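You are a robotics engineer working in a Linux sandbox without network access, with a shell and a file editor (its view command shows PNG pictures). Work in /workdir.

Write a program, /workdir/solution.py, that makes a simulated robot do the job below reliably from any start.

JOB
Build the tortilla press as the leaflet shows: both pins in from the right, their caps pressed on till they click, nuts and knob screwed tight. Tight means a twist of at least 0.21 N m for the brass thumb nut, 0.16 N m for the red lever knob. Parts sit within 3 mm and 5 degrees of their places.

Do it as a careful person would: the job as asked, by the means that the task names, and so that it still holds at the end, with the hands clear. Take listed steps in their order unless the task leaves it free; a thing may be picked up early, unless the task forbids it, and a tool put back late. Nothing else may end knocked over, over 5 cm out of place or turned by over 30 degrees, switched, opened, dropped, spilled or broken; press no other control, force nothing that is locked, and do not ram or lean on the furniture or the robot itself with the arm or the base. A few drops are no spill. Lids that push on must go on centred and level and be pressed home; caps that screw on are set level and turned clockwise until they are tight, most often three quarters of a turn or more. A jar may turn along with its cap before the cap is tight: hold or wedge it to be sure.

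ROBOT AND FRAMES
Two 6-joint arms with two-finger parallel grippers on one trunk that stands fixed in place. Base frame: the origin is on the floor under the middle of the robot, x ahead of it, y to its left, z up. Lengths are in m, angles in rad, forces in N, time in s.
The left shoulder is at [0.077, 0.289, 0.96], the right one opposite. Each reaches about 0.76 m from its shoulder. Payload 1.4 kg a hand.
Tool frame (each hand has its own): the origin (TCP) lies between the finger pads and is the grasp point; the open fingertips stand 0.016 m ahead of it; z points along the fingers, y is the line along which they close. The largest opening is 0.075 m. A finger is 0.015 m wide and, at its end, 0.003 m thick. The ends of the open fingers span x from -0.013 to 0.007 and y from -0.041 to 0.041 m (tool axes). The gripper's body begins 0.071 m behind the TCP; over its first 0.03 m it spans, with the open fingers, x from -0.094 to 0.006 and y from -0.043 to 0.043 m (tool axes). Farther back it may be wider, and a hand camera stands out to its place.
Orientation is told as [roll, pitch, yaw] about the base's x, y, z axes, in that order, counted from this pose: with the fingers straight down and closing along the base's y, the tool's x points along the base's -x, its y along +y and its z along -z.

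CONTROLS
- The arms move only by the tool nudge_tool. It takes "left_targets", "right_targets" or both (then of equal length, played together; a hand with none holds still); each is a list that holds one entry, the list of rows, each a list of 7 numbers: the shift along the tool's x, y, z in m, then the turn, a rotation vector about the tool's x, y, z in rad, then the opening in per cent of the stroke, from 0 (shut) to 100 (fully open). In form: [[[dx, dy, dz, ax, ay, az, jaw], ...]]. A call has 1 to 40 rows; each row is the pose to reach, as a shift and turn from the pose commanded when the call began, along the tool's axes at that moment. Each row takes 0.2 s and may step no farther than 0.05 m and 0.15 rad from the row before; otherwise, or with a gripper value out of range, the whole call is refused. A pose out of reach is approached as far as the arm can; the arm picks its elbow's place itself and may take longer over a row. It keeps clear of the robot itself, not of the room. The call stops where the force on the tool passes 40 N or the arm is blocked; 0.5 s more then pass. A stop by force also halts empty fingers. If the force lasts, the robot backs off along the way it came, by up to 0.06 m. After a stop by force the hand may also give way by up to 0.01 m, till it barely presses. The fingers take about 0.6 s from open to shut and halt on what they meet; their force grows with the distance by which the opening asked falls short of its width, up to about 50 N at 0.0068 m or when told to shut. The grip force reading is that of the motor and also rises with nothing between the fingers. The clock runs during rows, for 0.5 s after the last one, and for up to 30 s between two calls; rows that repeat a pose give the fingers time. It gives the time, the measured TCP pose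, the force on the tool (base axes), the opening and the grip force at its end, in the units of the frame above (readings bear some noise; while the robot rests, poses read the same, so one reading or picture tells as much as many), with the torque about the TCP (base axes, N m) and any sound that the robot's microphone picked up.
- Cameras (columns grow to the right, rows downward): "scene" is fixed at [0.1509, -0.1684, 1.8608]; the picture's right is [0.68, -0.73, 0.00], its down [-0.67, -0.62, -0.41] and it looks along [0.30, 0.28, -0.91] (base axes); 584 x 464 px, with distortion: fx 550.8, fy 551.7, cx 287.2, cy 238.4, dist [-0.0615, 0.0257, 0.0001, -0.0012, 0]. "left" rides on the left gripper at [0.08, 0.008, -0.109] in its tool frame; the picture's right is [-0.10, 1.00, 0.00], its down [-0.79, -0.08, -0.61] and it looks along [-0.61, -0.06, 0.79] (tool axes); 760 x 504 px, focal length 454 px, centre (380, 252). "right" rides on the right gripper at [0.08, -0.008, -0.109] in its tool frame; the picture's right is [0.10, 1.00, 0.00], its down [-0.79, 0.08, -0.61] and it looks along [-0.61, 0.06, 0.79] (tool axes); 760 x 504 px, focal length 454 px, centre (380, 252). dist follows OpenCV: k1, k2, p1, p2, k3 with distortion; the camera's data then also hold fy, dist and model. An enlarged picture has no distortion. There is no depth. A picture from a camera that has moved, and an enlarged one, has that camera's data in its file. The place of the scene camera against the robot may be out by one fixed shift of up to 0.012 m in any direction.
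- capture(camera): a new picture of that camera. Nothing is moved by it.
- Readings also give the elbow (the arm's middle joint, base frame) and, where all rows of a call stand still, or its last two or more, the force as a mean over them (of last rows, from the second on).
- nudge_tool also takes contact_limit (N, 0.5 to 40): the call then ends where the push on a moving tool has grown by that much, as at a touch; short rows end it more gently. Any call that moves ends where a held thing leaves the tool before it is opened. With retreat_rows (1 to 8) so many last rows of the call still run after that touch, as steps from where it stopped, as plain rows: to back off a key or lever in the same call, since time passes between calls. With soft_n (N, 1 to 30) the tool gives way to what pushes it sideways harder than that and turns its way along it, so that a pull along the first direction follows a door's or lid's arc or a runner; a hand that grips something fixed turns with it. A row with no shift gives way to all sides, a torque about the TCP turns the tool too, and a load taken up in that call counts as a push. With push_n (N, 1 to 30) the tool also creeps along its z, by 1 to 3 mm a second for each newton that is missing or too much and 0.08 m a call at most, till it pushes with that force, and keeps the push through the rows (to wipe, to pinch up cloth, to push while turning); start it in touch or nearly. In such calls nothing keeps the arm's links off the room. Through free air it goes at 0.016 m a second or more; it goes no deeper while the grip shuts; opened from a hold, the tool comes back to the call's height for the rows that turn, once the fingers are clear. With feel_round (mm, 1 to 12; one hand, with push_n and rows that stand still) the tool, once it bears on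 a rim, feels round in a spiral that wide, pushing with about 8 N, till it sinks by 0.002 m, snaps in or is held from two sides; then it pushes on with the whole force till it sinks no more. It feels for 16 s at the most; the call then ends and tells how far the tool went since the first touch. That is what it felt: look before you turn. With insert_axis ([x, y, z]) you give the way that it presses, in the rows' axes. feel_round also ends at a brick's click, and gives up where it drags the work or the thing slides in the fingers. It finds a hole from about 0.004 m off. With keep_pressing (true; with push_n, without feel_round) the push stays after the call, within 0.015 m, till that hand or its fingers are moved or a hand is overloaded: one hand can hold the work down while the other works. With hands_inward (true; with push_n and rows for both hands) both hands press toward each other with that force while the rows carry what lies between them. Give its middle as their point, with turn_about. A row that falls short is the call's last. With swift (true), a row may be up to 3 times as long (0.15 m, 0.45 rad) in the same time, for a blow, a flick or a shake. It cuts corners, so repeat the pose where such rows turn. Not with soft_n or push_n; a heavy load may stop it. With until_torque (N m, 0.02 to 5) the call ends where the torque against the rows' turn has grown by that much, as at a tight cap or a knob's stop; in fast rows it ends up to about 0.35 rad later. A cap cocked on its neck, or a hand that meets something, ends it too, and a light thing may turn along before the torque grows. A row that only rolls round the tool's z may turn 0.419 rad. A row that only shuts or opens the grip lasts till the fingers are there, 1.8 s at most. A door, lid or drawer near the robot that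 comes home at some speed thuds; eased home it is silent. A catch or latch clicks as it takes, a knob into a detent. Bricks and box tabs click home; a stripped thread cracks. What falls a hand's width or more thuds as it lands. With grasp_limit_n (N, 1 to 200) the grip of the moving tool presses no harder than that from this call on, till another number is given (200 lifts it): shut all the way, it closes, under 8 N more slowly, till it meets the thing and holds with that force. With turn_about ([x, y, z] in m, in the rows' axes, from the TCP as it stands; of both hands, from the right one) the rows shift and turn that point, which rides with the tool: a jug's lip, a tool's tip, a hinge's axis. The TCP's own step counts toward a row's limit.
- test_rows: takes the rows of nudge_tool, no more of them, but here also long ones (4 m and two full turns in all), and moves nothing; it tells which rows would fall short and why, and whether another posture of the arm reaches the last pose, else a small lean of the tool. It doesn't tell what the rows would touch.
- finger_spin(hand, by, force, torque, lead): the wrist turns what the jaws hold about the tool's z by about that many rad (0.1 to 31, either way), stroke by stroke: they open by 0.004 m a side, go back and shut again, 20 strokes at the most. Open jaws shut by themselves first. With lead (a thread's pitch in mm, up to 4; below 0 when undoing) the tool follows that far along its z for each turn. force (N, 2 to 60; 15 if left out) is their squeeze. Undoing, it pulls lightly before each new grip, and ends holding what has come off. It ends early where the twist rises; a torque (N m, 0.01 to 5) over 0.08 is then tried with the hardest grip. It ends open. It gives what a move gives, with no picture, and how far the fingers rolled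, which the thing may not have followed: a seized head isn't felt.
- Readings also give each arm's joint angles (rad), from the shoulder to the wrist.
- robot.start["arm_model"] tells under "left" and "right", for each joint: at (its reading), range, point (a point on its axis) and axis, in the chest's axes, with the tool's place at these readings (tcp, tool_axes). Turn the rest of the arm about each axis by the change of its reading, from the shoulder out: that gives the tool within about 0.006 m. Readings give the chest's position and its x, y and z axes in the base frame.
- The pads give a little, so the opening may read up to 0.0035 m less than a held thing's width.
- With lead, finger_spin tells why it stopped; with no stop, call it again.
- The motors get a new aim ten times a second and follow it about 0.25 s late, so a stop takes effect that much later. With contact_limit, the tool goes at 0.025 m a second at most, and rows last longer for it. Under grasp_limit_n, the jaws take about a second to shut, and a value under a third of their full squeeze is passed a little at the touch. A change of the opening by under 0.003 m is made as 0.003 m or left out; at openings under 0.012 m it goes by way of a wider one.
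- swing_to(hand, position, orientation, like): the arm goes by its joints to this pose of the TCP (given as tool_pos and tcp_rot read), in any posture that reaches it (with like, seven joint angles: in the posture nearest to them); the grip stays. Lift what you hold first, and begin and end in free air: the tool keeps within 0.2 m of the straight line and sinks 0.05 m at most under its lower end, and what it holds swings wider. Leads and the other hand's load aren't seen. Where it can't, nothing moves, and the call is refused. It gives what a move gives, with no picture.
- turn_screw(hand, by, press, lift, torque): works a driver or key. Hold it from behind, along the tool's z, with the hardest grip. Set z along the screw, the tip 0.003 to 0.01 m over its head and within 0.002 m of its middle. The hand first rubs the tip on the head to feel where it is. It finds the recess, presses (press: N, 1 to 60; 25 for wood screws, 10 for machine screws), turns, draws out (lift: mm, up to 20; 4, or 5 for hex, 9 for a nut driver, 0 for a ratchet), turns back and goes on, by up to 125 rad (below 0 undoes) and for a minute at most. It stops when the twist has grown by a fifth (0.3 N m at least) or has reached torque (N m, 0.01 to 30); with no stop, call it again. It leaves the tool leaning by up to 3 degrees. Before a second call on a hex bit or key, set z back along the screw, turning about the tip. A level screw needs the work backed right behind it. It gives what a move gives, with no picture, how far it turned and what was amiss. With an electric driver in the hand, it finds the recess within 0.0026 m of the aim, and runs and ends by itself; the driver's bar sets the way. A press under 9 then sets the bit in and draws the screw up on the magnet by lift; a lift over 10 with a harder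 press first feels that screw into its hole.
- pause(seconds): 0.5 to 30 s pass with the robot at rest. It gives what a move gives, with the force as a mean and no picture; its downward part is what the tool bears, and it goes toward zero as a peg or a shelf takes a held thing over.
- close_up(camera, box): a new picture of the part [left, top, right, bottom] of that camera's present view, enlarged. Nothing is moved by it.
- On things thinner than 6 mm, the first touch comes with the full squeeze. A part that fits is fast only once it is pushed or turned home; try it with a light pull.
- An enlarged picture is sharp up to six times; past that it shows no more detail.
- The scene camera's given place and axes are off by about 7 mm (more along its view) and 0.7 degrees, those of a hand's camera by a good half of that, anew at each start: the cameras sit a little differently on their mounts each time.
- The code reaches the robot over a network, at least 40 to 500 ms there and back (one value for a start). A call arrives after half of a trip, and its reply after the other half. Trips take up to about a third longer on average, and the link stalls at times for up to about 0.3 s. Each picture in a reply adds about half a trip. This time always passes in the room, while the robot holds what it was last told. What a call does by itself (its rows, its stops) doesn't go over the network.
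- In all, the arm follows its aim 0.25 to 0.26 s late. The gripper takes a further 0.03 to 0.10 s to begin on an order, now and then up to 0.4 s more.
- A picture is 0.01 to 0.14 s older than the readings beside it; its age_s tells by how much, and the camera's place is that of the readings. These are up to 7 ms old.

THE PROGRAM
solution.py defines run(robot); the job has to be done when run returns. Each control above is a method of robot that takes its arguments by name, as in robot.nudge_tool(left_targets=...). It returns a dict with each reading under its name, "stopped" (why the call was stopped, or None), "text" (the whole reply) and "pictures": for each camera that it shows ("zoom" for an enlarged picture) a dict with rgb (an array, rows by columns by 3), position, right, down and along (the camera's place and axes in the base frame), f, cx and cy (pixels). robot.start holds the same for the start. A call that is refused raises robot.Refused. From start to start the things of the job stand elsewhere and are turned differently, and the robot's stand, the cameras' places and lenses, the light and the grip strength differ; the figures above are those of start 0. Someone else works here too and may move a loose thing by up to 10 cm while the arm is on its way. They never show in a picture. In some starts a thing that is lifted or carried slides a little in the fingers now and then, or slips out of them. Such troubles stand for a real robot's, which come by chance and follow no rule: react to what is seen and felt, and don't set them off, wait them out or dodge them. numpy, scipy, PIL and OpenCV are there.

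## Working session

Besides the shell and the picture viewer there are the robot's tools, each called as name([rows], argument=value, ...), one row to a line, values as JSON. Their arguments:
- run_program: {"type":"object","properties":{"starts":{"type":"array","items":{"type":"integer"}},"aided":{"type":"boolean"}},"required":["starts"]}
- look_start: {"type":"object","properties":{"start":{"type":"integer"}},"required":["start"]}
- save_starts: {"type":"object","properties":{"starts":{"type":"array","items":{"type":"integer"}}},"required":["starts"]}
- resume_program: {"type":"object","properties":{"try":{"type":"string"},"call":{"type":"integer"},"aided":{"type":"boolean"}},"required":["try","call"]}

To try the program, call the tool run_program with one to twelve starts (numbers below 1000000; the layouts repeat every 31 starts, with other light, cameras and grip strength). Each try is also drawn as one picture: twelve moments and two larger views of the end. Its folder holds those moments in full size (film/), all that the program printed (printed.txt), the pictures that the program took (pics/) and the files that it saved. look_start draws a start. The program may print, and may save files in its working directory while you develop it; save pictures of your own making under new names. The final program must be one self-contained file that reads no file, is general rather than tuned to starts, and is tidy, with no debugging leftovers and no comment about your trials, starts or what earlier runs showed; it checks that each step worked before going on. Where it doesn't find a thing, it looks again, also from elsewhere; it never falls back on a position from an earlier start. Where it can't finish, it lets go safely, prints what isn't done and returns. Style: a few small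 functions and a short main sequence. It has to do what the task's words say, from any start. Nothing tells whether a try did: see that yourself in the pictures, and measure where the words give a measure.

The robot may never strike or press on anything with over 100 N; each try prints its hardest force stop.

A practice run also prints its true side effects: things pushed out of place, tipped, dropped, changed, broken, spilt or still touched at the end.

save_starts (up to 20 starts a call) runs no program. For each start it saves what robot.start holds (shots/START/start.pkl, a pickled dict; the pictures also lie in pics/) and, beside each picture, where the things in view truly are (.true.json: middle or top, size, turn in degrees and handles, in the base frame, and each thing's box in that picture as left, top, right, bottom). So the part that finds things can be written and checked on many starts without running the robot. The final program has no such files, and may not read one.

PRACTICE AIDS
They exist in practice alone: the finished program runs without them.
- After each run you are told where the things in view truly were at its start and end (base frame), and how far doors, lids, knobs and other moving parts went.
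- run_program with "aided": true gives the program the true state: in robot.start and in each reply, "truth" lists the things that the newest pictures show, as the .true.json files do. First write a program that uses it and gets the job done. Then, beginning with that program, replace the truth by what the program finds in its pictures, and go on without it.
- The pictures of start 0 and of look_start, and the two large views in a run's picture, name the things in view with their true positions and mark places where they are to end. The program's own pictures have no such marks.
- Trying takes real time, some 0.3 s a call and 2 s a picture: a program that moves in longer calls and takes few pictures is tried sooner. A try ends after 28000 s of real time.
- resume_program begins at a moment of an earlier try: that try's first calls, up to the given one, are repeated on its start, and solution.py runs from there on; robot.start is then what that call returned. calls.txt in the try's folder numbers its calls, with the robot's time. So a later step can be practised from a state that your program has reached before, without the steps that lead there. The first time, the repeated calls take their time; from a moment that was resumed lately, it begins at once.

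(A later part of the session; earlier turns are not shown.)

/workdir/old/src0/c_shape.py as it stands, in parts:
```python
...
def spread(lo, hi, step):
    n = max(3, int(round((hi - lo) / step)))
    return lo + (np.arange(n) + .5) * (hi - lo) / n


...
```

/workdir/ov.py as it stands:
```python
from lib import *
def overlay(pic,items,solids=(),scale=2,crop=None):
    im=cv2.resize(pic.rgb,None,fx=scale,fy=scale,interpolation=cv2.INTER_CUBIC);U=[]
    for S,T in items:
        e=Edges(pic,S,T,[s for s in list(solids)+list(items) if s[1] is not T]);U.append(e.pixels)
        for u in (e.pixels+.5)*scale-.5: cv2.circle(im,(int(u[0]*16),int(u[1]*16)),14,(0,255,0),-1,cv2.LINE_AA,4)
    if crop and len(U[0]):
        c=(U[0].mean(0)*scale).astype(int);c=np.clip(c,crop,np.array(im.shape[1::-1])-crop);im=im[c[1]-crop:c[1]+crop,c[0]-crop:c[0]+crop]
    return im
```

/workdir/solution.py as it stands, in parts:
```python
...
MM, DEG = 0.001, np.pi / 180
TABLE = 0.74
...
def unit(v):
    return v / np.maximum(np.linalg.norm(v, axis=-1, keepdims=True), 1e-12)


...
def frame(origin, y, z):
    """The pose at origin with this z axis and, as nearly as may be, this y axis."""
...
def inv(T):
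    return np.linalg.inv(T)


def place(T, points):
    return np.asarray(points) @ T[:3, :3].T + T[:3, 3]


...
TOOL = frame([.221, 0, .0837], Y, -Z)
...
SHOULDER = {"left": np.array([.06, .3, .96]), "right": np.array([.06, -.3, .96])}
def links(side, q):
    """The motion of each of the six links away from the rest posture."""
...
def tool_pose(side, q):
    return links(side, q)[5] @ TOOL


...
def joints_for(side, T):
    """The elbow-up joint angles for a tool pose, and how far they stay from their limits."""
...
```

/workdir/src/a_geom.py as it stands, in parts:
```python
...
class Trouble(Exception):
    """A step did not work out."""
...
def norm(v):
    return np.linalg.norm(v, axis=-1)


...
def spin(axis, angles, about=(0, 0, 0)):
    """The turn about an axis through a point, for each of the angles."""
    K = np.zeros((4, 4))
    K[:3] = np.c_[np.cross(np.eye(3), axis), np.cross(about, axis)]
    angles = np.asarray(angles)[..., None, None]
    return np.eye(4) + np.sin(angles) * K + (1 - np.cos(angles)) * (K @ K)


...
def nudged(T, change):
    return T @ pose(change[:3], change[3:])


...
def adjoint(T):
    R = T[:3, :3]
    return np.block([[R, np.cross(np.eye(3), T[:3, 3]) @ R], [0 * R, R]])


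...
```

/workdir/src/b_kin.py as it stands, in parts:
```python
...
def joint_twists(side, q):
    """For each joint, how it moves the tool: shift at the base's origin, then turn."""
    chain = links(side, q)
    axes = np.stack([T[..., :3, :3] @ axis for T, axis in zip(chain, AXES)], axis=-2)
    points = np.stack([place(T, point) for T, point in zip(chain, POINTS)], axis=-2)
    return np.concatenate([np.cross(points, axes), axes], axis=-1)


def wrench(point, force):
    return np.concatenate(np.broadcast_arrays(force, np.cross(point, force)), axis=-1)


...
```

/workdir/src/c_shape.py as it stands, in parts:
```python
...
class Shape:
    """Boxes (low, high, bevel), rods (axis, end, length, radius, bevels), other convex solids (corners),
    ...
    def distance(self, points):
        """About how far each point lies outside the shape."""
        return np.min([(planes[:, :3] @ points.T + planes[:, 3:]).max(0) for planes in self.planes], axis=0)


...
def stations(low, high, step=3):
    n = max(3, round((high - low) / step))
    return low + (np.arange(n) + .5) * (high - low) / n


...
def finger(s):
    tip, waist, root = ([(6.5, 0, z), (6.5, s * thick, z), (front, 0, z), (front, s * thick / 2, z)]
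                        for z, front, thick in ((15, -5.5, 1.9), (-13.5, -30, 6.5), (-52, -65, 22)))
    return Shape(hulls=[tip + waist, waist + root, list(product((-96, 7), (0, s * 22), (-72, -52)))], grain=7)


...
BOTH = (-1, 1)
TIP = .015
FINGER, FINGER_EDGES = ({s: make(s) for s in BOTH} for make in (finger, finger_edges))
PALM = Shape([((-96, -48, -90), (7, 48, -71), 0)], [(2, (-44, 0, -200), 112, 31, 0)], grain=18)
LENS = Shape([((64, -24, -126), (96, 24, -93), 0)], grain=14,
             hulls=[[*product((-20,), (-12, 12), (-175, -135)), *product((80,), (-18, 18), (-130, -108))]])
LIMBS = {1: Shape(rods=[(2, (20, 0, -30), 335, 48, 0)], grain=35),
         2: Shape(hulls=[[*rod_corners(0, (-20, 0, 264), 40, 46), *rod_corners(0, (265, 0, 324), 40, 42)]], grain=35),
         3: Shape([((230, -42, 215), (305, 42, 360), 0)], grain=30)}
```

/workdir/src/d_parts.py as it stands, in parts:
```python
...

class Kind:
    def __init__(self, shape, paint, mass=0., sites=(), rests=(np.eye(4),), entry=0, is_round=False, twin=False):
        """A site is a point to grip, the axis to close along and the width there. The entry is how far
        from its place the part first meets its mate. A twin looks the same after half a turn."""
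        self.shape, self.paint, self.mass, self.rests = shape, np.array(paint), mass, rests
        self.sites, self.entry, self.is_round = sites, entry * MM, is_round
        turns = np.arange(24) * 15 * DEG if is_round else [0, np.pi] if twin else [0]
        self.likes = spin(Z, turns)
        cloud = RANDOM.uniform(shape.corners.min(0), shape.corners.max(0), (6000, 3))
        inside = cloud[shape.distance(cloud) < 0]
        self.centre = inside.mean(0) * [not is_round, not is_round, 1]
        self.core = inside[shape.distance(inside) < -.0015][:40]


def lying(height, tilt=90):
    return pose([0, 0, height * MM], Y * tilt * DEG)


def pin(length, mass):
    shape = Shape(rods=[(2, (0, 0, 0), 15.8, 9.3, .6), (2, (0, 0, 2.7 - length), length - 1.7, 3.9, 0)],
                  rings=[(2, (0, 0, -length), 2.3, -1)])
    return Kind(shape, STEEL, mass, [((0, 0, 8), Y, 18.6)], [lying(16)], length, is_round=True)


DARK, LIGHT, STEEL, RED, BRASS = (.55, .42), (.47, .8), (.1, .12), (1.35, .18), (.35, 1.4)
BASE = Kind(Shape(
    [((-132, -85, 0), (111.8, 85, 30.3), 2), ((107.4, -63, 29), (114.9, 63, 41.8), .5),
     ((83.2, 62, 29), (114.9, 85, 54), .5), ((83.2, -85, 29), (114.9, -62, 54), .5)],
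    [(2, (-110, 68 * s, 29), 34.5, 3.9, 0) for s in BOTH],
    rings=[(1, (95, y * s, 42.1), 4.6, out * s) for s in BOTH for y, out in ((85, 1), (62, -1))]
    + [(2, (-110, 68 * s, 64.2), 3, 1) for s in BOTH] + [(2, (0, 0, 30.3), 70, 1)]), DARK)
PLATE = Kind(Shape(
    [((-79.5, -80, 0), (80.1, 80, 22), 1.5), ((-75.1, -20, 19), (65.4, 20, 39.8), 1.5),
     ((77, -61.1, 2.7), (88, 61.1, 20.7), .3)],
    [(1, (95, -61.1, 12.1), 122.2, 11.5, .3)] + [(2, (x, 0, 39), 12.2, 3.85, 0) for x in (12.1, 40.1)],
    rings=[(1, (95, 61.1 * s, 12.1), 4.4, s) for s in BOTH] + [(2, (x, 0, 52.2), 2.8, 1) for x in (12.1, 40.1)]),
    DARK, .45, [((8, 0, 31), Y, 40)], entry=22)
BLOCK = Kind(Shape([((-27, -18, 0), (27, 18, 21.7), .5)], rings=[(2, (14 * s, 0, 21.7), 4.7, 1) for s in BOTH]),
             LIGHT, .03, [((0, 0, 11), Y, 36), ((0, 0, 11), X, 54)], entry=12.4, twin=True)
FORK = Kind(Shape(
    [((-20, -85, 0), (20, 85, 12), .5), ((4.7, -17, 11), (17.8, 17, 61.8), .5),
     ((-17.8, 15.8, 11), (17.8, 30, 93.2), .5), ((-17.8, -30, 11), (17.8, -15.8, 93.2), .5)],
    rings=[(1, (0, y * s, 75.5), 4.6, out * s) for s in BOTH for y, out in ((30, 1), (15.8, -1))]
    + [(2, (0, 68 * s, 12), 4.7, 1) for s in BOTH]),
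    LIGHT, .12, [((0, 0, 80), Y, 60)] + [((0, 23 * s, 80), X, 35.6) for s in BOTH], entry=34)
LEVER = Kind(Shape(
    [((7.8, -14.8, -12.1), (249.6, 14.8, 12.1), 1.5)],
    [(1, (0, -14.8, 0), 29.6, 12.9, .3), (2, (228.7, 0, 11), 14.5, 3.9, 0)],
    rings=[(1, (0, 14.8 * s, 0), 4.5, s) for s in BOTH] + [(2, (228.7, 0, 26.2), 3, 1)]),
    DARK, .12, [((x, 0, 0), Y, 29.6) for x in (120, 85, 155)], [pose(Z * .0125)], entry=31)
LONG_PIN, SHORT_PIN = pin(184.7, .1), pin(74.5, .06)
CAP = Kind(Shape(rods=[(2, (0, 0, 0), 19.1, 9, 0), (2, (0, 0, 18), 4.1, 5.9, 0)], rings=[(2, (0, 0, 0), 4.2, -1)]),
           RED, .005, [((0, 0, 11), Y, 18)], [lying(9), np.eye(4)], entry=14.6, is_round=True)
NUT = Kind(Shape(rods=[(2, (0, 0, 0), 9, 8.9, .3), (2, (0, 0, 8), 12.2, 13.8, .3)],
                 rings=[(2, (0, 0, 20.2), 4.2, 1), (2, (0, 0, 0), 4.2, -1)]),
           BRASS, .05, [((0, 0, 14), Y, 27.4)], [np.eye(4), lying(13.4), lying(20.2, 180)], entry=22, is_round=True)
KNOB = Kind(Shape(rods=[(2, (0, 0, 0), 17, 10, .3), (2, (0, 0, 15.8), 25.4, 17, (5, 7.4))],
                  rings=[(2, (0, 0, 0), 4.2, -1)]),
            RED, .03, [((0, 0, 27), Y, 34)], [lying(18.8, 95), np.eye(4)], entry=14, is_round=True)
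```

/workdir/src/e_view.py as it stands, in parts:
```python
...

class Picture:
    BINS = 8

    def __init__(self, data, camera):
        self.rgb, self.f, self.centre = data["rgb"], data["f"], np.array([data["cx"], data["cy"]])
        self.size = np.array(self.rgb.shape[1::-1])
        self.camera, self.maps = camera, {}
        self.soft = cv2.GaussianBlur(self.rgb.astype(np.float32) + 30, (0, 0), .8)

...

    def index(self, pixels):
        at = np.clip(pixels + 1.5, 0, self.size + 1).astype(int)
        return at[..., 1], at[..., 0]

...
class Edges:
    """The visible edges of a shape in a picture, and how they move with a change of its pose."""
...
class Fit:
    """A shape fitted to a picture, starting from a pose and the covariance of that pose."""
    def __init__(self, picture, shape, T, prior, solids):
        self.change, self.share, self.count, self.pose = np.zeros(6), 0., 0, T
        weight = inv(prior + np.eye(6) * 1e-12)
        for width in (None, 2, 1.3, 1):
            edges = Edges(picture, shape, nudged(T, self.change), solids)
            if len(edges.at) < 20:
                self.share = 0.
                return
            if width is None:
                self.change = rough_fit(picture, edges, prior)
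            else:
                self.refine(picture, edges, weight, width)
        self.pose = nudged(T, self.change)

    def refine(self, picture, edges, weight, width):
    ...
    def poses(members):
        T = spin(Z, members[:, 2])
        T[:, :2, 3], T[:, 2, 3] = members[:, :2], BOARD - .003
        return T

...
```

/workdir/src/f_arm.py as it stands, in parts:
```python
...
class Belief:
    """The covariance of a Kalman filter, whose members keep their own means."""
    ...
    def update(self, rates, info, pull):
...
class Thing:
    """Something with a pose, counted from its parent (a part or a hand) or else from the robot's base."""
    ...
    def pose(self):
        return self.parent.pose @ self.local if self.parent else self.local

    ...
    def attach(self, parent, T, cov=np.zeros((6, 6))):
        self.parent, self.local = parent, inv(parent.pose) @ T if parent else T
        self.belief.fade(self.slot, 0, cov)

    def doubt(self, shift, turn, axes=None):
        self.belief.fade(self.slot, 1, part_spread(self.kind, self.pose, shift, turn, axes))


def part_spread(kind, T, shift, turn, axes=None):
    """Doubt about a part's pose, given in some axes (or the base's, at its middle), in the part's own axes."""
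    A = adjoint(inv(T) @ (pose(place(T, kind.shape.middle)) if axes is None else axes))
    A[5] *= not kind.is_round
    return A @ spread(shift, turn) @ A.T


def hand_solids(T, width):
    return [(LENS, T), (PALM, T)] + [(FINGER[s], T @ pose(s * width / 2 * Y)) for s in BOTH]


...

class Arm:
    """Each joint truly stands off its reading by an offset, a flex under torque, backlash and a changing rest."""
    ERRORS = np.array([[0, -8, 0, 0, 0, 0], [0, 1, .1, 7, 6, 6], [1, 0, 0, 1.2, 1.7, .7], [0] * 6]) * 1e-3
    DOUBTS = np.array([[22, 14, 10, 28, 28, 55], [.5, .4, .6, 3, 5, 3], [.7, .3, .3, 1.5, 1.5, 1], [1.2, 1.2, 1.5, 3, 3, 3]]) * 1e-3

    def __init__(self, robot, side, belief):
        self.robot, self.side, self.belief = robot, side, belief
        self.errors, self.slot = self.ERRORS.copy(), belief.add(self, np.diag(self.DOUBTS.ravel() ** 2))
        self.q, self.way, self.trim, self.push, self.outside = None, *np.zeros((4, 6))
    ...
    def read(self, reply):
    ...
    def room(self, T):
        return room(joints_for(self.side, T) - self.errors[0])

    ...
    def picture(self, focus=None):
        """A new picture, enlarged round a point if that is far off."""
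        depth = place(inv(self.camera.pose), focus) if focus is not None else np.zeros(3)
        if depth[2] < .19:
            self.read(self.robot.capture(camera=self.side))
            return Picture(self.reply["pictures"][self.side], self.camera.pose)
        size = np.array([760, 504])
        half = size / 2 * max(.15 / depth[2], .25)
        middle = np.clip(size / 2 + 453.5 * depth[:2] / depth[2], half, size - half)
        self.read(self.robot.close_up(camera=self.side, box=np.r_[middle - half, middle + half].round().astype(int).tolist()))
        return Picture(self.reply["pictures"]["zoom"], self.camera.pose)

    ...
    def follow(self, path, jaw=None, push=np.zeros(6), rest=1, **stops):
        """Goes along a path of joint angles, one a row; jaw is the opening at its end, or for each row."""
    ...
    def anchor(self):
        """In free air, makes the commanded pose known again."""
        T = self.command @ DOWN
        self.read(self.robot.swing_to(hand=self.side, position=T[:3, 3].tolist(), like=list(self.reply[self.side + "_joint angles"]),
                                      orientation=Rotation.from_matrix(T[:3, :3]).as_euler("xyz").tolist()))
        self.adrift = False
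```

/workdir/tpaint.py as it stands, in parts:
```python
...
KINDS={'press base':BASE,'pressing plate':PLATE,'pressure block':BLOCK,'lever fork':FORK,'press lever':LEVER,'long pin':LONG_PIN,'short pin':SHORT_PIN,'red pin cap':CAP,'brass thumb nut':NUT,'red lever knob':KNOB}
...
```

View /tmp/m.png

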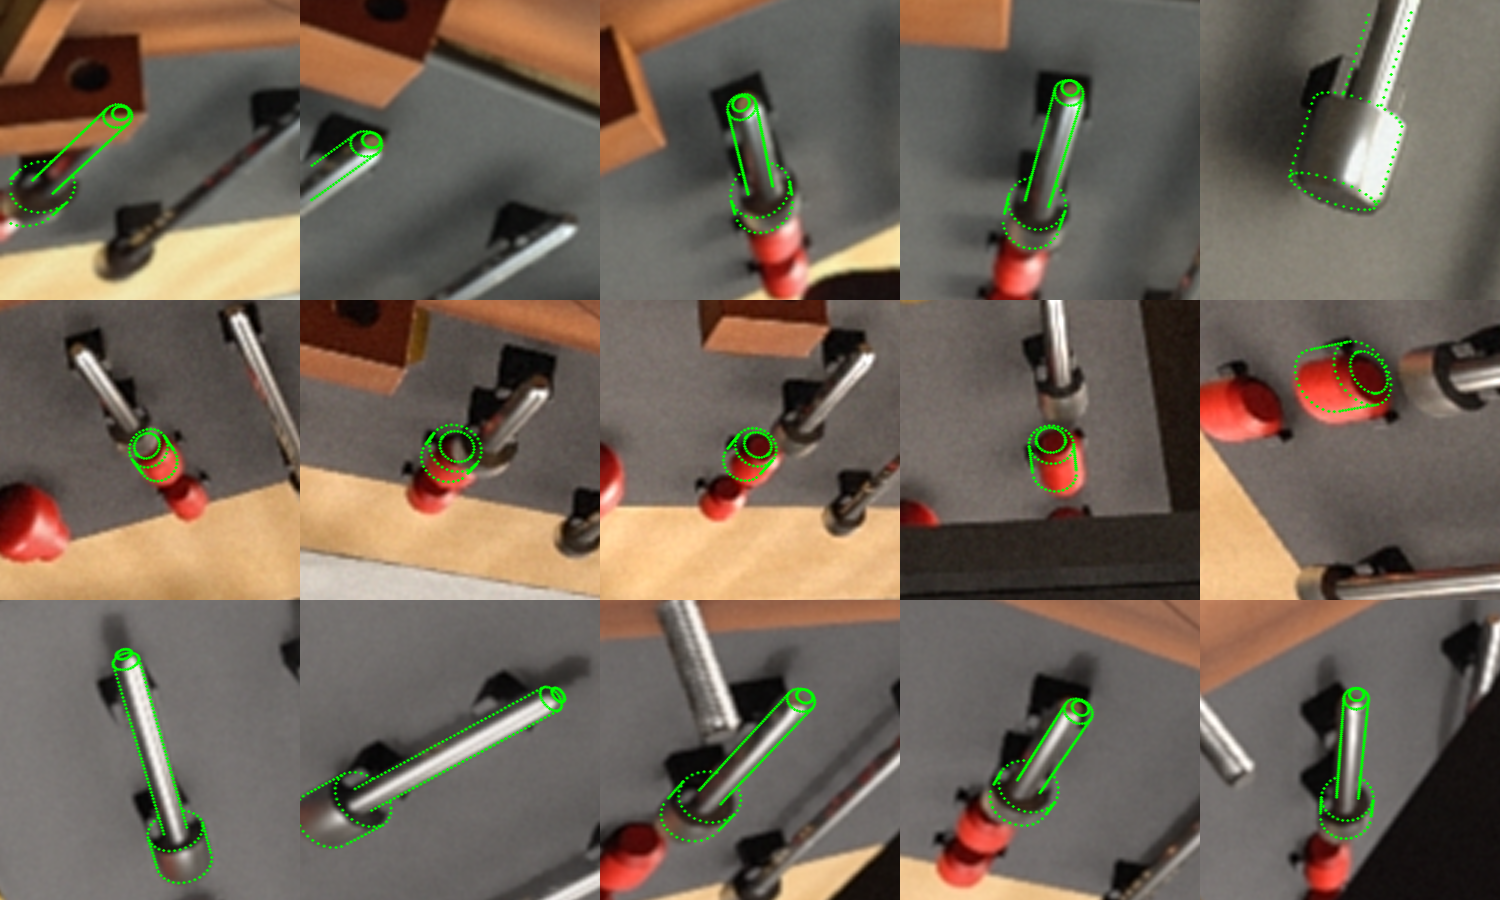

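```bash
cd /workdir
python - <<'E'
s=open('src/c_shape.py').read()
s=s.replace("return Shape(hulls=[tip + waist, waist + root, list(product((-96, 7), (0, s * 22), (-72, -52)))], grain=7)","""shape = Shape(hulls=[tip + waist, waist + root, list(product((-96, 7), (0, s * 22), (-72, -52)))], grain=6)
    shape.skin = shape.skin[RANDOM.random(len(shape.skin)) < .035 / norm(shape.skin - TIP * Z + 1e-9) - .1]
    return shape""")
open('src/c_shape.py','w').write(s)
s=open('src/e_view.py').read()
a=s.index("class Picture:");b=s.index("    def index(self")
s=s[:a]+'''class View:
    size, f, centre = np.array([760, 504]), 453.5, np.array([380, 252])

    def __init__(self, camera):
        self.camera = camera

    def project(self, points):
        return points[..., :2] / np.maximum(points[..., 2:], .01) * self.f + self.centre

    def inside(self, pixels):
        return ((pixels > 3) & (pixels < self.size - 4)).all(-1)


class Picture(View):
    BINS = 8

    def __init__(self, data, camera):
        self.rgb, self.f, self.centre = data["rgb"], data["f"], np.array([data["cx"], data["cy"]])
        self.size, self.camera, self.maps = np.array(self.rgb.shape[1::-1]), camera, {}
        self.soft = cv2.GaussianBlur(self.rgb.astype(np.float32) + 30, (0, 0), .8)

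'''+s[b:]
open('src/e_view.py','w').write(s)
s=open('src/f_arm.py').read()
s=s.replace("""        size = np.array([760, 504])
        half = size / 2 * max(.15 / depth[2], .25)
        middle = np.clip(size / 2 + 453.5 * depth[:2] / depth[2], half, size - half)
""","""        half = View.centre * max(.15 / depth[2], .25)
        middle = np.clip(View.centre + View.f * depth[:2] / depth[2], half, View.size - half)
""")
open('src/f_arm.py','w').write(s)
s=open('src/d_parts.py').read()
a=s.index("class Kind:");b=s.index("DARK, LIGHT")
s=s[:a]+'''class Kind:
    def __init__(self, shape, paint, mass=0., sites=(), rests=(np.eye(4),), entry=0, lead=(0, 0, 0), turns=1):
        """A site is a point to grip, the axis to close along and the width there. The entry is how far from its
        place the part first meets its mate, and the lead where. It looks the same in so many turns about z."""
        self.shape, self.paint, self.mass, self.rests = shape, np.array(paint), mass, rests
        self.entry, self.lead, self.is_round = entry * MM, np.array(lead) * MM, turns == ROUND
        self.likes = spin(Z, np.arange(turns) * 2 * np.pi / turns)
        cloud = RANDOM.uniform(shape.corners.min(0), shape.corners.max(0), (6000, 3))
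        inside = cloud[shape.distance(cloud) < 0]
        self.centre = inside.mean(0) * [not self.is_round, not self.is_round, 1]
        self.core = inside[shape.distance(inside) < -.0015][:40]
        self.grasps = [grasp for site in sites for grasp in grasps_at(self, *site)]


class Grasp:
    def __init__(self, tool, width, cost):
        self.tool, self.width, self.cost = tool, width, cost
        self.opening = min(width + .016, .075)


def grasps_at(kind, point, axis, width):
    """Tool poses in the part's frame, for each lean of the fingers and each depth of their bite."""
    site = frame(np.array(point) * MM, axis, Z)
    patch = place(site, list(product(np.linspace(-.012, .012, 9) * (not kind.is_round), [0], np.linspace(-.012, .012, 25))))
    patch = patch[kind.shape.distance(patch + axis * (width / 2 - 2) * MM) < 0]
    for lean, flip, bite in product(range(15, 150, 15) if kind.is_round else range(-60, 75, 15), (0, np.pi), (0, 4, 7, 11, 15)):
        tool = site @ spin(Y, lean * DEG) @ spin(Z, flip) @ DOWN @ pose((bite * MM - TIP) * Z)
        x, _, z = place(inv(tool), patch).T
        touch = np.mean((z < TIP - MM) & (x < .0055) & (x > .9 * (z - TIP) - .0045))
        hand = np.concatenate([place(T, shape.skin) for shape, T in hand_solids(tool, (width + 8) * MM)])
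        if touch > .12 and kind.shape.distance(hand).min() > .0015:
            yield Grasp(tool, width * MM, .12 / touch + 4 * norm(site[:2, 3] - kind.centre[:2]))


def lying(height, tilt=90):
    return pose([0, 0, height * MM], Y * tilt * DEG)


def pin(length, mass):
    shape = Shape(rods=[(2, (0, 0, 0), 15.8, 9.3, .6), (2, (0, 0, 2.7 - length), length - 1.7, 3.9, 0)],
                  rings=[(2, (0, 0, -length), 2.3, -1)])
    return Kind(shape, STEEL, mass, [((0, 0, 8), Y, 18.6)], [lying(9.3, 90 - 5.4 / length / DEG)],
                length, (0, 0, -length), ROUND)


ROUND = 24
'''+s[b:]
s=s.replace("entry=22)\nBLOCK","entry=23, lead=(95, 0, 0))\nBLOCK").replace("twin=True","turns=2").replace("is_round=True","turns=ROUND")
open('src/d_parts.py','w').write(s)
s=open('src/f_arm.py').read()
a=s.index("def hand_solids");b=s.index("class Arm:")
h=s[a:b];s=s[:a]+s[b:]
open('src/f_arm.py','w').write(s)
s=open('src/c_shape.py').read()
open('src/c_shape.py','w').write(s+"\n"+h.rstrip()+"\n\n")
E
cat > src/g_plan.py <<'E'

# ---------------------------------------------------------------- planning

KEEP_OUT = Shape(hulls=[[(x, y, z) for y in (-250, 250) for x, z in ((155, 0), (250, 290), (400, 290), (400, 0))]])
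TRUNK = Shape([((-300, -450, 0), (150, 450, 895), 0)], grain=200)
SWEEP = np.array([.5, .5, .35, .25, .2, .15])
BACK = pose(-.045 * Z)


def clearance(arm, q, width, solids, floor=BOARD, load=None):
    """For each posture, the gap between the arm (with its load) and the solids, beyond a margin for its errors."""
    chain = links(arm.side, np.atleast_2d(q))
    cloud = np.concatenate([place(T, shape.skin) for shape, T in hand_solids(np.eye(4), width)])
    margins = np.clip(.08 * norm(cloud * [1, 0, 1] - [0, 0, .01]), .0015, .015)
    if load:
        cloud = np.r_[cloud, place(load.local, load.kind.shape.skin[::1 + len(load.kind.shape.skin) // 300])]
    points = np.concatenate([place(chain[5] @ TOOL, cloud)] + [place(chain[j], LIMBS[j].skin) for j in (2, 3)], axis=1)
    gaps = np.minimum(points[..., 2] - floor, .06)
    low, high = points.min((0, 1)), points.max((0, 1))
    for shape, T in solids:
        box = place(T, shape.corners)
        if (box.min(0) < high + .05).all() and (box.max(0) > low - .05).all():
            near = ((points > box.min(0) - .05) & (points < box.max(0) + .05)).all(-1)
            gaps[near] = np.minimum(gaps[near], shape.distance(place(inv(T), points[near])))
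    gaps[:, :len(margins)] -= margins
    gaps[:, len(cloud):] -= .01
    return gaps.min(1)


def detours(arm, q):
    T = tool_pose(arm.side, q)
    inward = unit((SHOULDER[arm.side] - T[:3, 3]) * [1, 1, 0])
    lifted = [pose(up * Z + back * inward) @ T for up, back in product((.04, .1, .18), (0, .08, .18))]
    ways = [*joints_for(arm.side, np.array(lifted)), np.r_[q[0], 0, -.2, -.4, 0, q[5]]]
    return [q] + [way for way in ways if room(way) > .12]


def eased(corners, step):
    """Joint angles at most about a step apart along the corners, gentle at both ends, and how far each has come."""
    lengths = np.r_[0, np.cumsum(norm(np.diff(corners, axis=0) * SWEEP))]
    far = (1 - np.cos(np.linspace(0, np.pi, int(lengths[-1] / step * 1.5) + 4))) / 2 * lengths[-1]
    return np.array([np.interp(far, lengths, column) for column in np.transpose(corners)]).T, far


def route(arm, goal, width, solids, floor):
    """A short path of joint angles that keeps clear of everything, or None."""
    ends = clearance(arm, [arm.joints, goal], width, solids, floor, arm.held) - .002
    tracks = [[arm.joints, a, b, goal] for a in detours(arm, arm.joints) for b in detours(arm, goal)]
    for corners in sorted(tracks, key=lambda corners: norm(np.diff(corners, axis=0) * SWEEP).sum()):
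        path, far = eased(corners, .03)
        need = np.minimum(.018, np.minimum(ends[0] + .1 * far, ends[1] + .1 * (far[-1] - far)))
        if all((clearance(arm, path[k::4], width, solids, floor, arm.held) > need[k::4]).all() for k in (0, 2, 1, 3)):
            return eased(corners, .045)[0][1:]


class Station:
    """What it costs an arm to have a part along some poses, for each grasp and each like turn of the part."""

    def __init__(self, arm, kind, poses, solids, floor, grasps=None, force=0., spare=.12):
        self.arm, self.solids, self.floor, self.grasps = arm, solids, floor, grasps or kind.grasps
        hands = np.array([grasp.tool for grasp in self.grasps])[:, None, None]
        tools = np.array(poses) @ kind.likes[:, None] @ hands
        tools = np.concatenate([tools, tools[:, :, -1:] @ BACK], axis=2)
        self.q = joints_for(arm.side, tools)
        free = room(self.q - arm.errors[0]).min(-1)
        lowest = place(tools[:, :, -2], np.r_[PALM.corners[:8], LENS.corners[:8]])[..., 2].min(-1)
        self.cost = np.where((free > spare) & (lowest > floor + .008), 1, np.inf) * (
            .15 / np.maximum(free - .08, .01) + .5 * (1 + tools[:, :, -2, 2, 2]) + .05 * abs(self.q[:, :, -2, 5]))
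        if force:
            push = wrench(poses[-1][:3, 3], force * poses[-1][:3, 2])
            give = joint_twists(arm.side, self.q[:, :, -2]) @ push / STIFFNESS
            self.cost += np.where(room(self.q[:, :, -2] - arm.errors[0] - give) > .1, 6 * norm(give), np.inf)
        self.checked = np.zeros(self.cost.shape, bool)

    def clear(self, g, like):
        if not self.checked[g, like]:
            q = self.q[g, like]
            self.checked[g, like] = True
            gap = clearance(self.arm, np.r_[q, [(q[-1] + q[-2]) / 2]], self.grasps[g].opening, self.solids, self.floor)
            self.cost[g, like] += np.inf if gap.min() < 0 else 0
        return self.cost[g, like] < np.inf

    def best_like(self, g):
        return next((like for like in np.argsort(self.cost[g]) if self.cost[g, like] < np.inf and self.clear(g, like)), None)


def cheapest_grasp(*stations):
    """The cost and number of the grasp that looks best at all the stations."""
    costs = sum(station.cost.min(1) for station in stations) + [grasp.cost for grasp in stations[0].grasps]
    return costs.min(), costs.argmin()


def best_plan(plans):
    """A plan is an extra cost and some legs, a leg the stations that one grasp has to serve. Gives the cheapest
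    plan that is free of collisions, with a grasp for each leg."""
    def price(plan):
        return plan[0] + sum(cheapest_grasp(*leg)[0] for leg in plan[1])

    prices = np.array([price(plan) for plan in plans] + [np.inf])
    while prices.min() < np.inf:
        k = prices.argmin()
        grasps = [cheapest_grasp(*leg)[1] for leg in plans[k][1]]
        if price(plans[k]) <= prices[k]:
            all(station.best_like(g) is not None for leg, g in zip(plans[k][1], grasps) for station in leg)
            if price(plans[k]) <= prices[k]:
                return prices[k], plans[k], grasps
        prices[k] = price(plans[k])
    return np.inf, None, None


def viewpoints(arm, focus, distance, steep):
    """Postures that look at a point from about that far, the most promising first."""
    count = 5000
    toward = unit(RANDOM.normal(size=(count, 3)))
    toward[:, 2] = -abs(toward[:, 2])
    far = distance * RANDOM.uniform(.75, 1.35, count)
    cameras = frame(focus - toward * far[:, None], RANDOM.normal(size=(count, 3)), toward) @ pose(turn=-.22 * X)
    q = joints_for(arm.side, cameras @ inv(arm.camera.local))
    merit = steep * -toward[:, 2] - abs(far / distance - 1) - .5 * norm((q - arm.joints) * SWEEP)
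    keep = np.flatnonzero((room(q - arm.errors[0]) > .2) & (toward[:, 2] < -.25))
    keep = keep[np.argsort(-merit[keep])]
    return q[keep], cameras[keep], merit[keep]


def best_views(arm, focus, subjects, solids, floor, distance, steep, unlike=None):
    """Free postures from which the subjects (shapes with their poses) are seen well, the best first."""
    rated = []
    for q, camera, merit in zip(*viewpoints(arm, focus, distance, steep)):
        if clearance(arm, q, arm.width, solids, floor, arm.held)[0] > .025:
            hand = hand_solids(tool_pose(arm.side, q), arm.width)[1:]
            for shape, T in subjects:
                edges = Edges(View(camera), shape, T, hand + [solid for solid in solids if solid[0] is not shape])
                near = [norm(place(T, at) - focus) < distance / 3 + .05 for at in (edges.at, shape.at)]
                merit += 5 * np.sqrt(near[0].sum() / (near[1].sum() + 1))
            if unlike is not None:
                merit += 1.5 * norm(np.cross(unit(focus - unlike), unit(focus - camera[:3, 3])))
            rated.append((merit, q))
            if len(rated) == 70:
                break
    return [q for _, q in sorted(rated, key=lambda item: -item[0])]

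E
cat > src/h_cell.py <<'E'

# ---------------------------------------------------------------- the work cell: travelling and looking

PATCH = Shape([((-110, -150, -1), (110, 150, 0), 0)], rings=[(2, (0, 0, 0), 70, 1)], grain=100)
PARTS = [("base", BASE), ("plate", PLATE), ("lever", LEVER), ("fork", FORK), ("long pin", LONG_PIN),
         ("short pin", SHORT_PIN), ("block", BLOCK), ("knob", KNOB), ("first cap", CAP), ("second cap", CAP),
         ("first nut", NUT), ("second nut", NUT)]


class Cell:
    def __init__(self, robot):
        self.belief = Belief()
        self.arms = [Arm(robot, side, self.belief) for side in SHOULDER]
        self.parts = {name: Thing(self.belief, name, kind) for name, kind in PARTS}
        self.base, self.finger = self.parts["base"], Thing(self.belief, "finger")
        self.origin = np.array([.38, .12, TABLE])
        self.floor, self.cradles, self.spots = TABLE + .12, [], []

    def other(self, arm):
        return self.arms[arm is self.arms[0]]

    def things(self, *but):
        return [(part.kind.shape, part.pose) for part in self.parts.values() if part.local is not None and part not in but]

    def obstacles(self, *but):
        """The parts that lie still, the cradles, the robot's trunk and the zone behind the press where the leaflet stands."""
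        held = [arm.held for arm in self.arms]
        return self.things(*but, *held) + self.cradles + [(TRUNK, np.eye(4)), (KEEP_OUT, pose(self.origin))]

    def around(self, arm):
        other = self.other(arm)
        return self.obstacles() + other.solids() + ([(other.held.kind.shape, other.held.pose)] if other.held else [])


def travel(cell, arm, q, jaw=None):
    """Takes the arm through free air to a posture."""
    width = arm.width if jaw is None else jaw
    path = route(arm, q, max(width, arm.width), cell.around(arm), cell.floor)
    if path is None:
        raise Trouble(f"no free way for the {arm.side} arm")
    if arm.adrift:
        arm.anchor()
    arm.trim *= 0
    if not arm.follow(path, jaw, rest=2):
        raise Trouble(f"the {arm.side} arm was stopped on its way")
    check_load(arm)


def check_load(arm):
    """Allows for a slide of the held part, and notices its loss."""
    part = arm.held
    if part and arm.width < arm.grasp.width - .006:
        arm.held, arm.carrying, part.parent, part.local = None, False, None, None
        raise Trouble(f"the {part.name} slipped out of the fingers")
    if part:
        part.doubt([1.5, .2, 1.5], [.5, 2.5, .5], arm.pose @ pose(.008 * Z))


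def park(cell, arm):
    home = np.array([.7 * np.sign(SHOULDER[arm.side][1]), -.1, 0, -.3, 0, 0])
    if norm(arm.joints - home) > .2:
        travel(cell, arm, home)


def aim_camera(cell, arm, focus, subjects, distance=.27, steep=1.5, unlike=None, extra=()):
    """Moves the arm to a good view of the subjects; tells whether there was one."""
    for q in best_views(arm, focus, subjects, cell.around(arm) + list(extra), cell.floor, distance, steep, unlike)[:4]:
        if route(arm, q, arm.width, cell.around(arm), cell.floor) is not None:
            travel(cell, arm, q)
            return True
    return False


def blockers(cell, arm, thing):
    return cell.things(thing) + arm.solids()[1:4] + cell.other(arm).solids()


def track(cell, arm, picture, thing, shape=None):
    """Fits a thing to the arm's newest picture and, if it fits, learns from it."""
    picture.camera = arm.camera.pose
    rates = adjoint(inv(thing.pose)) @ (thing.rates() - arm.camera.rates())
    rates[5] *= not (thing.kind and thing.kind.is_round)
    solids = [] if shape else blockers(cell, arm, thing)
    fit = Fit(picture, shape or thing.kind.shape, thing.pose, rates @ cell.belief.cov @ rates.T, solids)
    if fit.good:
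        cell.belief.update(rates, fit.info, fit.pull)
    picture.camera = arm.camera.pose
    return fit


def look(cell, arm, parts, focus=None):
    """Takes a picture and tells which of the parts it shows where they were expected."""
    picture = arm.picture(focus)
    order = [cell.base] * (cell.base not in parts and cell.base.local is not None) + list(parts)
    return [part for part in order if track(cell, arm, picture, part).good and part in parts]


def wide_look(cell, arm):
    """A whole picture, from which the camera's place on the hand and the arm's errors are learnt first."""
    picture = arm.picture()
    for s in BOTH if arm.width > .06 and not arm.held else ():
        cell.finger.attach(arm, arm.pose @ pose(s * arm.width / 2 * Y), spread(.3, .1))
        track(cell, arm, picture, cell.finger, FINGER_EDGES[s])
    if cell.base.local is not None:
        track(cell, arm, picture, cell.base)
    picture.blockers = arm.solids()[1:4] + cell.other(arm).solids()
    return picture


def sweep(cell, arm, x, y):
    """A whole picture of the table round a point, if the arm can take one."""
    focus = np.array([x, y, BOARD])
    return [wide_look(cell, arm)] if aim_camera(cell, arm, focus, [(PATCH, pose(focus))], .36, 4) else []

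E
cat > build.py <<'E'
import glob,sys
s='\n'.join(open(f).read().strip('\n')+'\n\n' for f in sorted(glob.glob('/workdir/src/*.py'))).rstrip('\n')+'\n'
for f in sys.argv[1:]: s+='\n\n'+open(f).read()
open('/workdir/solution.py','w').write(s)
print(len(s.splitlines()),'lines')
E
cat > exp_survey.py <<'E'
import pickle,time,os
def things_of(t,T):
    if isinstance(t,dict):
        if 'name' in t: T[(t['name'],tuple(t['centre']))]=t
        else:
            for v in t.values(): things_of(v,T)
    elif isinstance(t,list):
        for v in t: things_of(v,T)
    return T
def run(robot):
    T=things_of(robot.start['truth'],{});b=[t for t in T.values() if t['name']=='press base'][0]
    cell=Cell(robot);log=[];t0=time.process_time()
    def keep(arm,pics):
        for p in pics:
            things_of(arm.reply['truth'],T)
            log.append(dict(side=arm.side,pic=arm.reply['pictures'][arm.side],camera=p.camera,reply={k:v for k,v in arm.reply.items() if k not in('truth','pictures')},way=arm.way,tool=arm.pose))
    for arm in cell.arms[::-1]: arm.follow([arm.joints],.075);park(cell,arm)
    for arm,s in zip(cell.arms,(1,-1)):
        keep(arm,sweep(cell,arm,.47,.12))
        if s==1:
            P=pose(b['centre'],Z*(b['yaw']+90)*DEG)@pose(-BASE.shape.middle)
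            cell.base.attach(None,P,part_spread(BASE,P,2,[.4,.4,1]));cell.origin=np.r_[b['centre'][:2],TABLE]
            wide_look(cell,arm)
        for dx,dy in((-.1,.27),(.06,.27),(0,.38)) if s==1 else((-.1,.24),(.06,.27)):
            keep(arm,sweep(cell,arm,cell.origin[0]+dx,cell.origin[1]+s*dy))
        park(cell,arm)
    pickle.dump((list(T.values()),log),open('log.pkl','wb'))
    print(len(log),round(time.process_time()-t0),os.cpu_count(),os.getcwd(),os.path.exists('/workdir/lib.py'))
E
python - <<'E'
s=open('/workdir/src/e_view.py').read()
s=s.replace("""        self.change, self.share, self.count, self.pose = np.zeros(6), 0., 0, T
""","""        self.change, self.share, self.count, self.pose, self.good = np.zeros(6), 0., 0, T, False
""").replace("""        self.pose = nudged(T, self.change)
""","""        self.pose, self.good = nudged(T, self.change), self.share > .6
""")
open('/workdir/src/e_view.py','w').write(s)
E
python /tmp/t0.py; python - <<'E'
from lib import *
for n in 'PLATE BLOCK FORK LEVER LONG_PIN SHORT_PIN CAP NUT KNOB'.split():
    k=globals()[n];print(n,len(k.grasps),np.round(sorted(g.cost for g in k.grasps),2)[::6])
E
python build.py exp_survey.py
```

```text
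0.6742250919342041
BASE 1995 1521 40 [-0.0065  0.0025  0.0162] 0.15320889334500135
PLATE 1670 1400 40 [0.0066 0.0002 0.014 ] 0.12531703794775872
BLOCK 110 210 40 [-0.0002  0.0002  0.0109] 0.0342158223633453
FORK 721 950 40 [0.001  0.0007 0.0302] 0.09897757321737083
LEVER 610 659 40 [ 0.1189  0.0002 -0.    ] 0.13335727389235277
LONG_PIN 50 419 40 [ 0.     -0.     -0.0574] 0.09933629749492376
SHORT_PIN 36 273 40 [-0.      0.     -0.0121] 0.044776444700310905
CAP 44 187 40 [0.   0.   0.01] 0.014251403439661655
NUT 76 214 40 [-0.     -0.      0.0117] 0.0171011695506477
KNOB 108 205 40 [-0.     -0.      0.0245] 0.02670880004792428
PLATE 32 [0.31 0.35 0.4  0.48 0.57 0.71]
BLOCK 180 [0.16 0.16 0.16 0.17 0.17 0.17 0.18 0.18 0.19 0.2  0.2  0.2  0.21 0.22 0.24 0.25 0.26 0.26 0.27 0.28 0.29 0.3  0.33 0.33 0.37 0.39 0.41 0.41 0.49 0.53]
FORK 270 [0.17 0.17 0.18 0.2  0.2  0.21 0.23 0.23 0.24 0.24 0.24 0.25 0.25 0.25 0.25 0.25 0.25 0.26 0.26 0.26 0.27 0.27 0.27 0.28 0.29 0.3  0.3  0.3  0.31 0.32 0.33 0.34 0.34
 0.34 0.35 0.38 0.4  0.41 0.42 0.43 0.44 0.46 0.47 0.49 0.54]
LEVER 187 [0.17 0.18 0.2  0.21 0.26 0.27 0.31 0.31 0.32 0.32 0.33 0.34 0.34 0.34 0.35 0.35 0.39 0.39 0.4  0.4  0.42 0.44 0.45 0.45 0.47 0.47 0.5  0.55 0.56 0.59 0.62 0.64]
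LONG_PIN 85 [0.12 0.12 0.12 0.13 0.13 0.13 0.14 0.14 0.14 0.14 0.15 0.16 0.3  0.36 0.9 ]
SHORT_PIN 88 [0.12 0.12 0.12 0.12 0.13 0.13 0.14 0.14 0.14 0.14 0.15 0.15 0.3  0.3  0.6 ]
CAP 86 [0.12 0.12 0.13 0.14 0.14 0.14 0.15 0.15 0.15 0.16 0.16 0.19 0.25 0.33 0.76]
NUT 88 [0.12 0.12 0.12 0.12 0.12 0.12 0.12 0.12 0.12 0.13 0.13 0.14 0.29 0.29 0.48]
KNOB 86 [0.12 0.13 0.15 0.15 0.16 0.16 0.16 0.17 0.17 0.18 0.19 0.24 0.26 0.36 0.96]
1045 linesTraceback (most recent call last):
  File "/tmp/t0.py", line 6, in <module>
    print([len(s.skin) for s in (FINGERS[1],PALM,LENS,*LIMBS.values())])
                                 ^^^^^^^
NameError: name 'FINGERS' is not defined. Did you mean: 'FINGER'?
```

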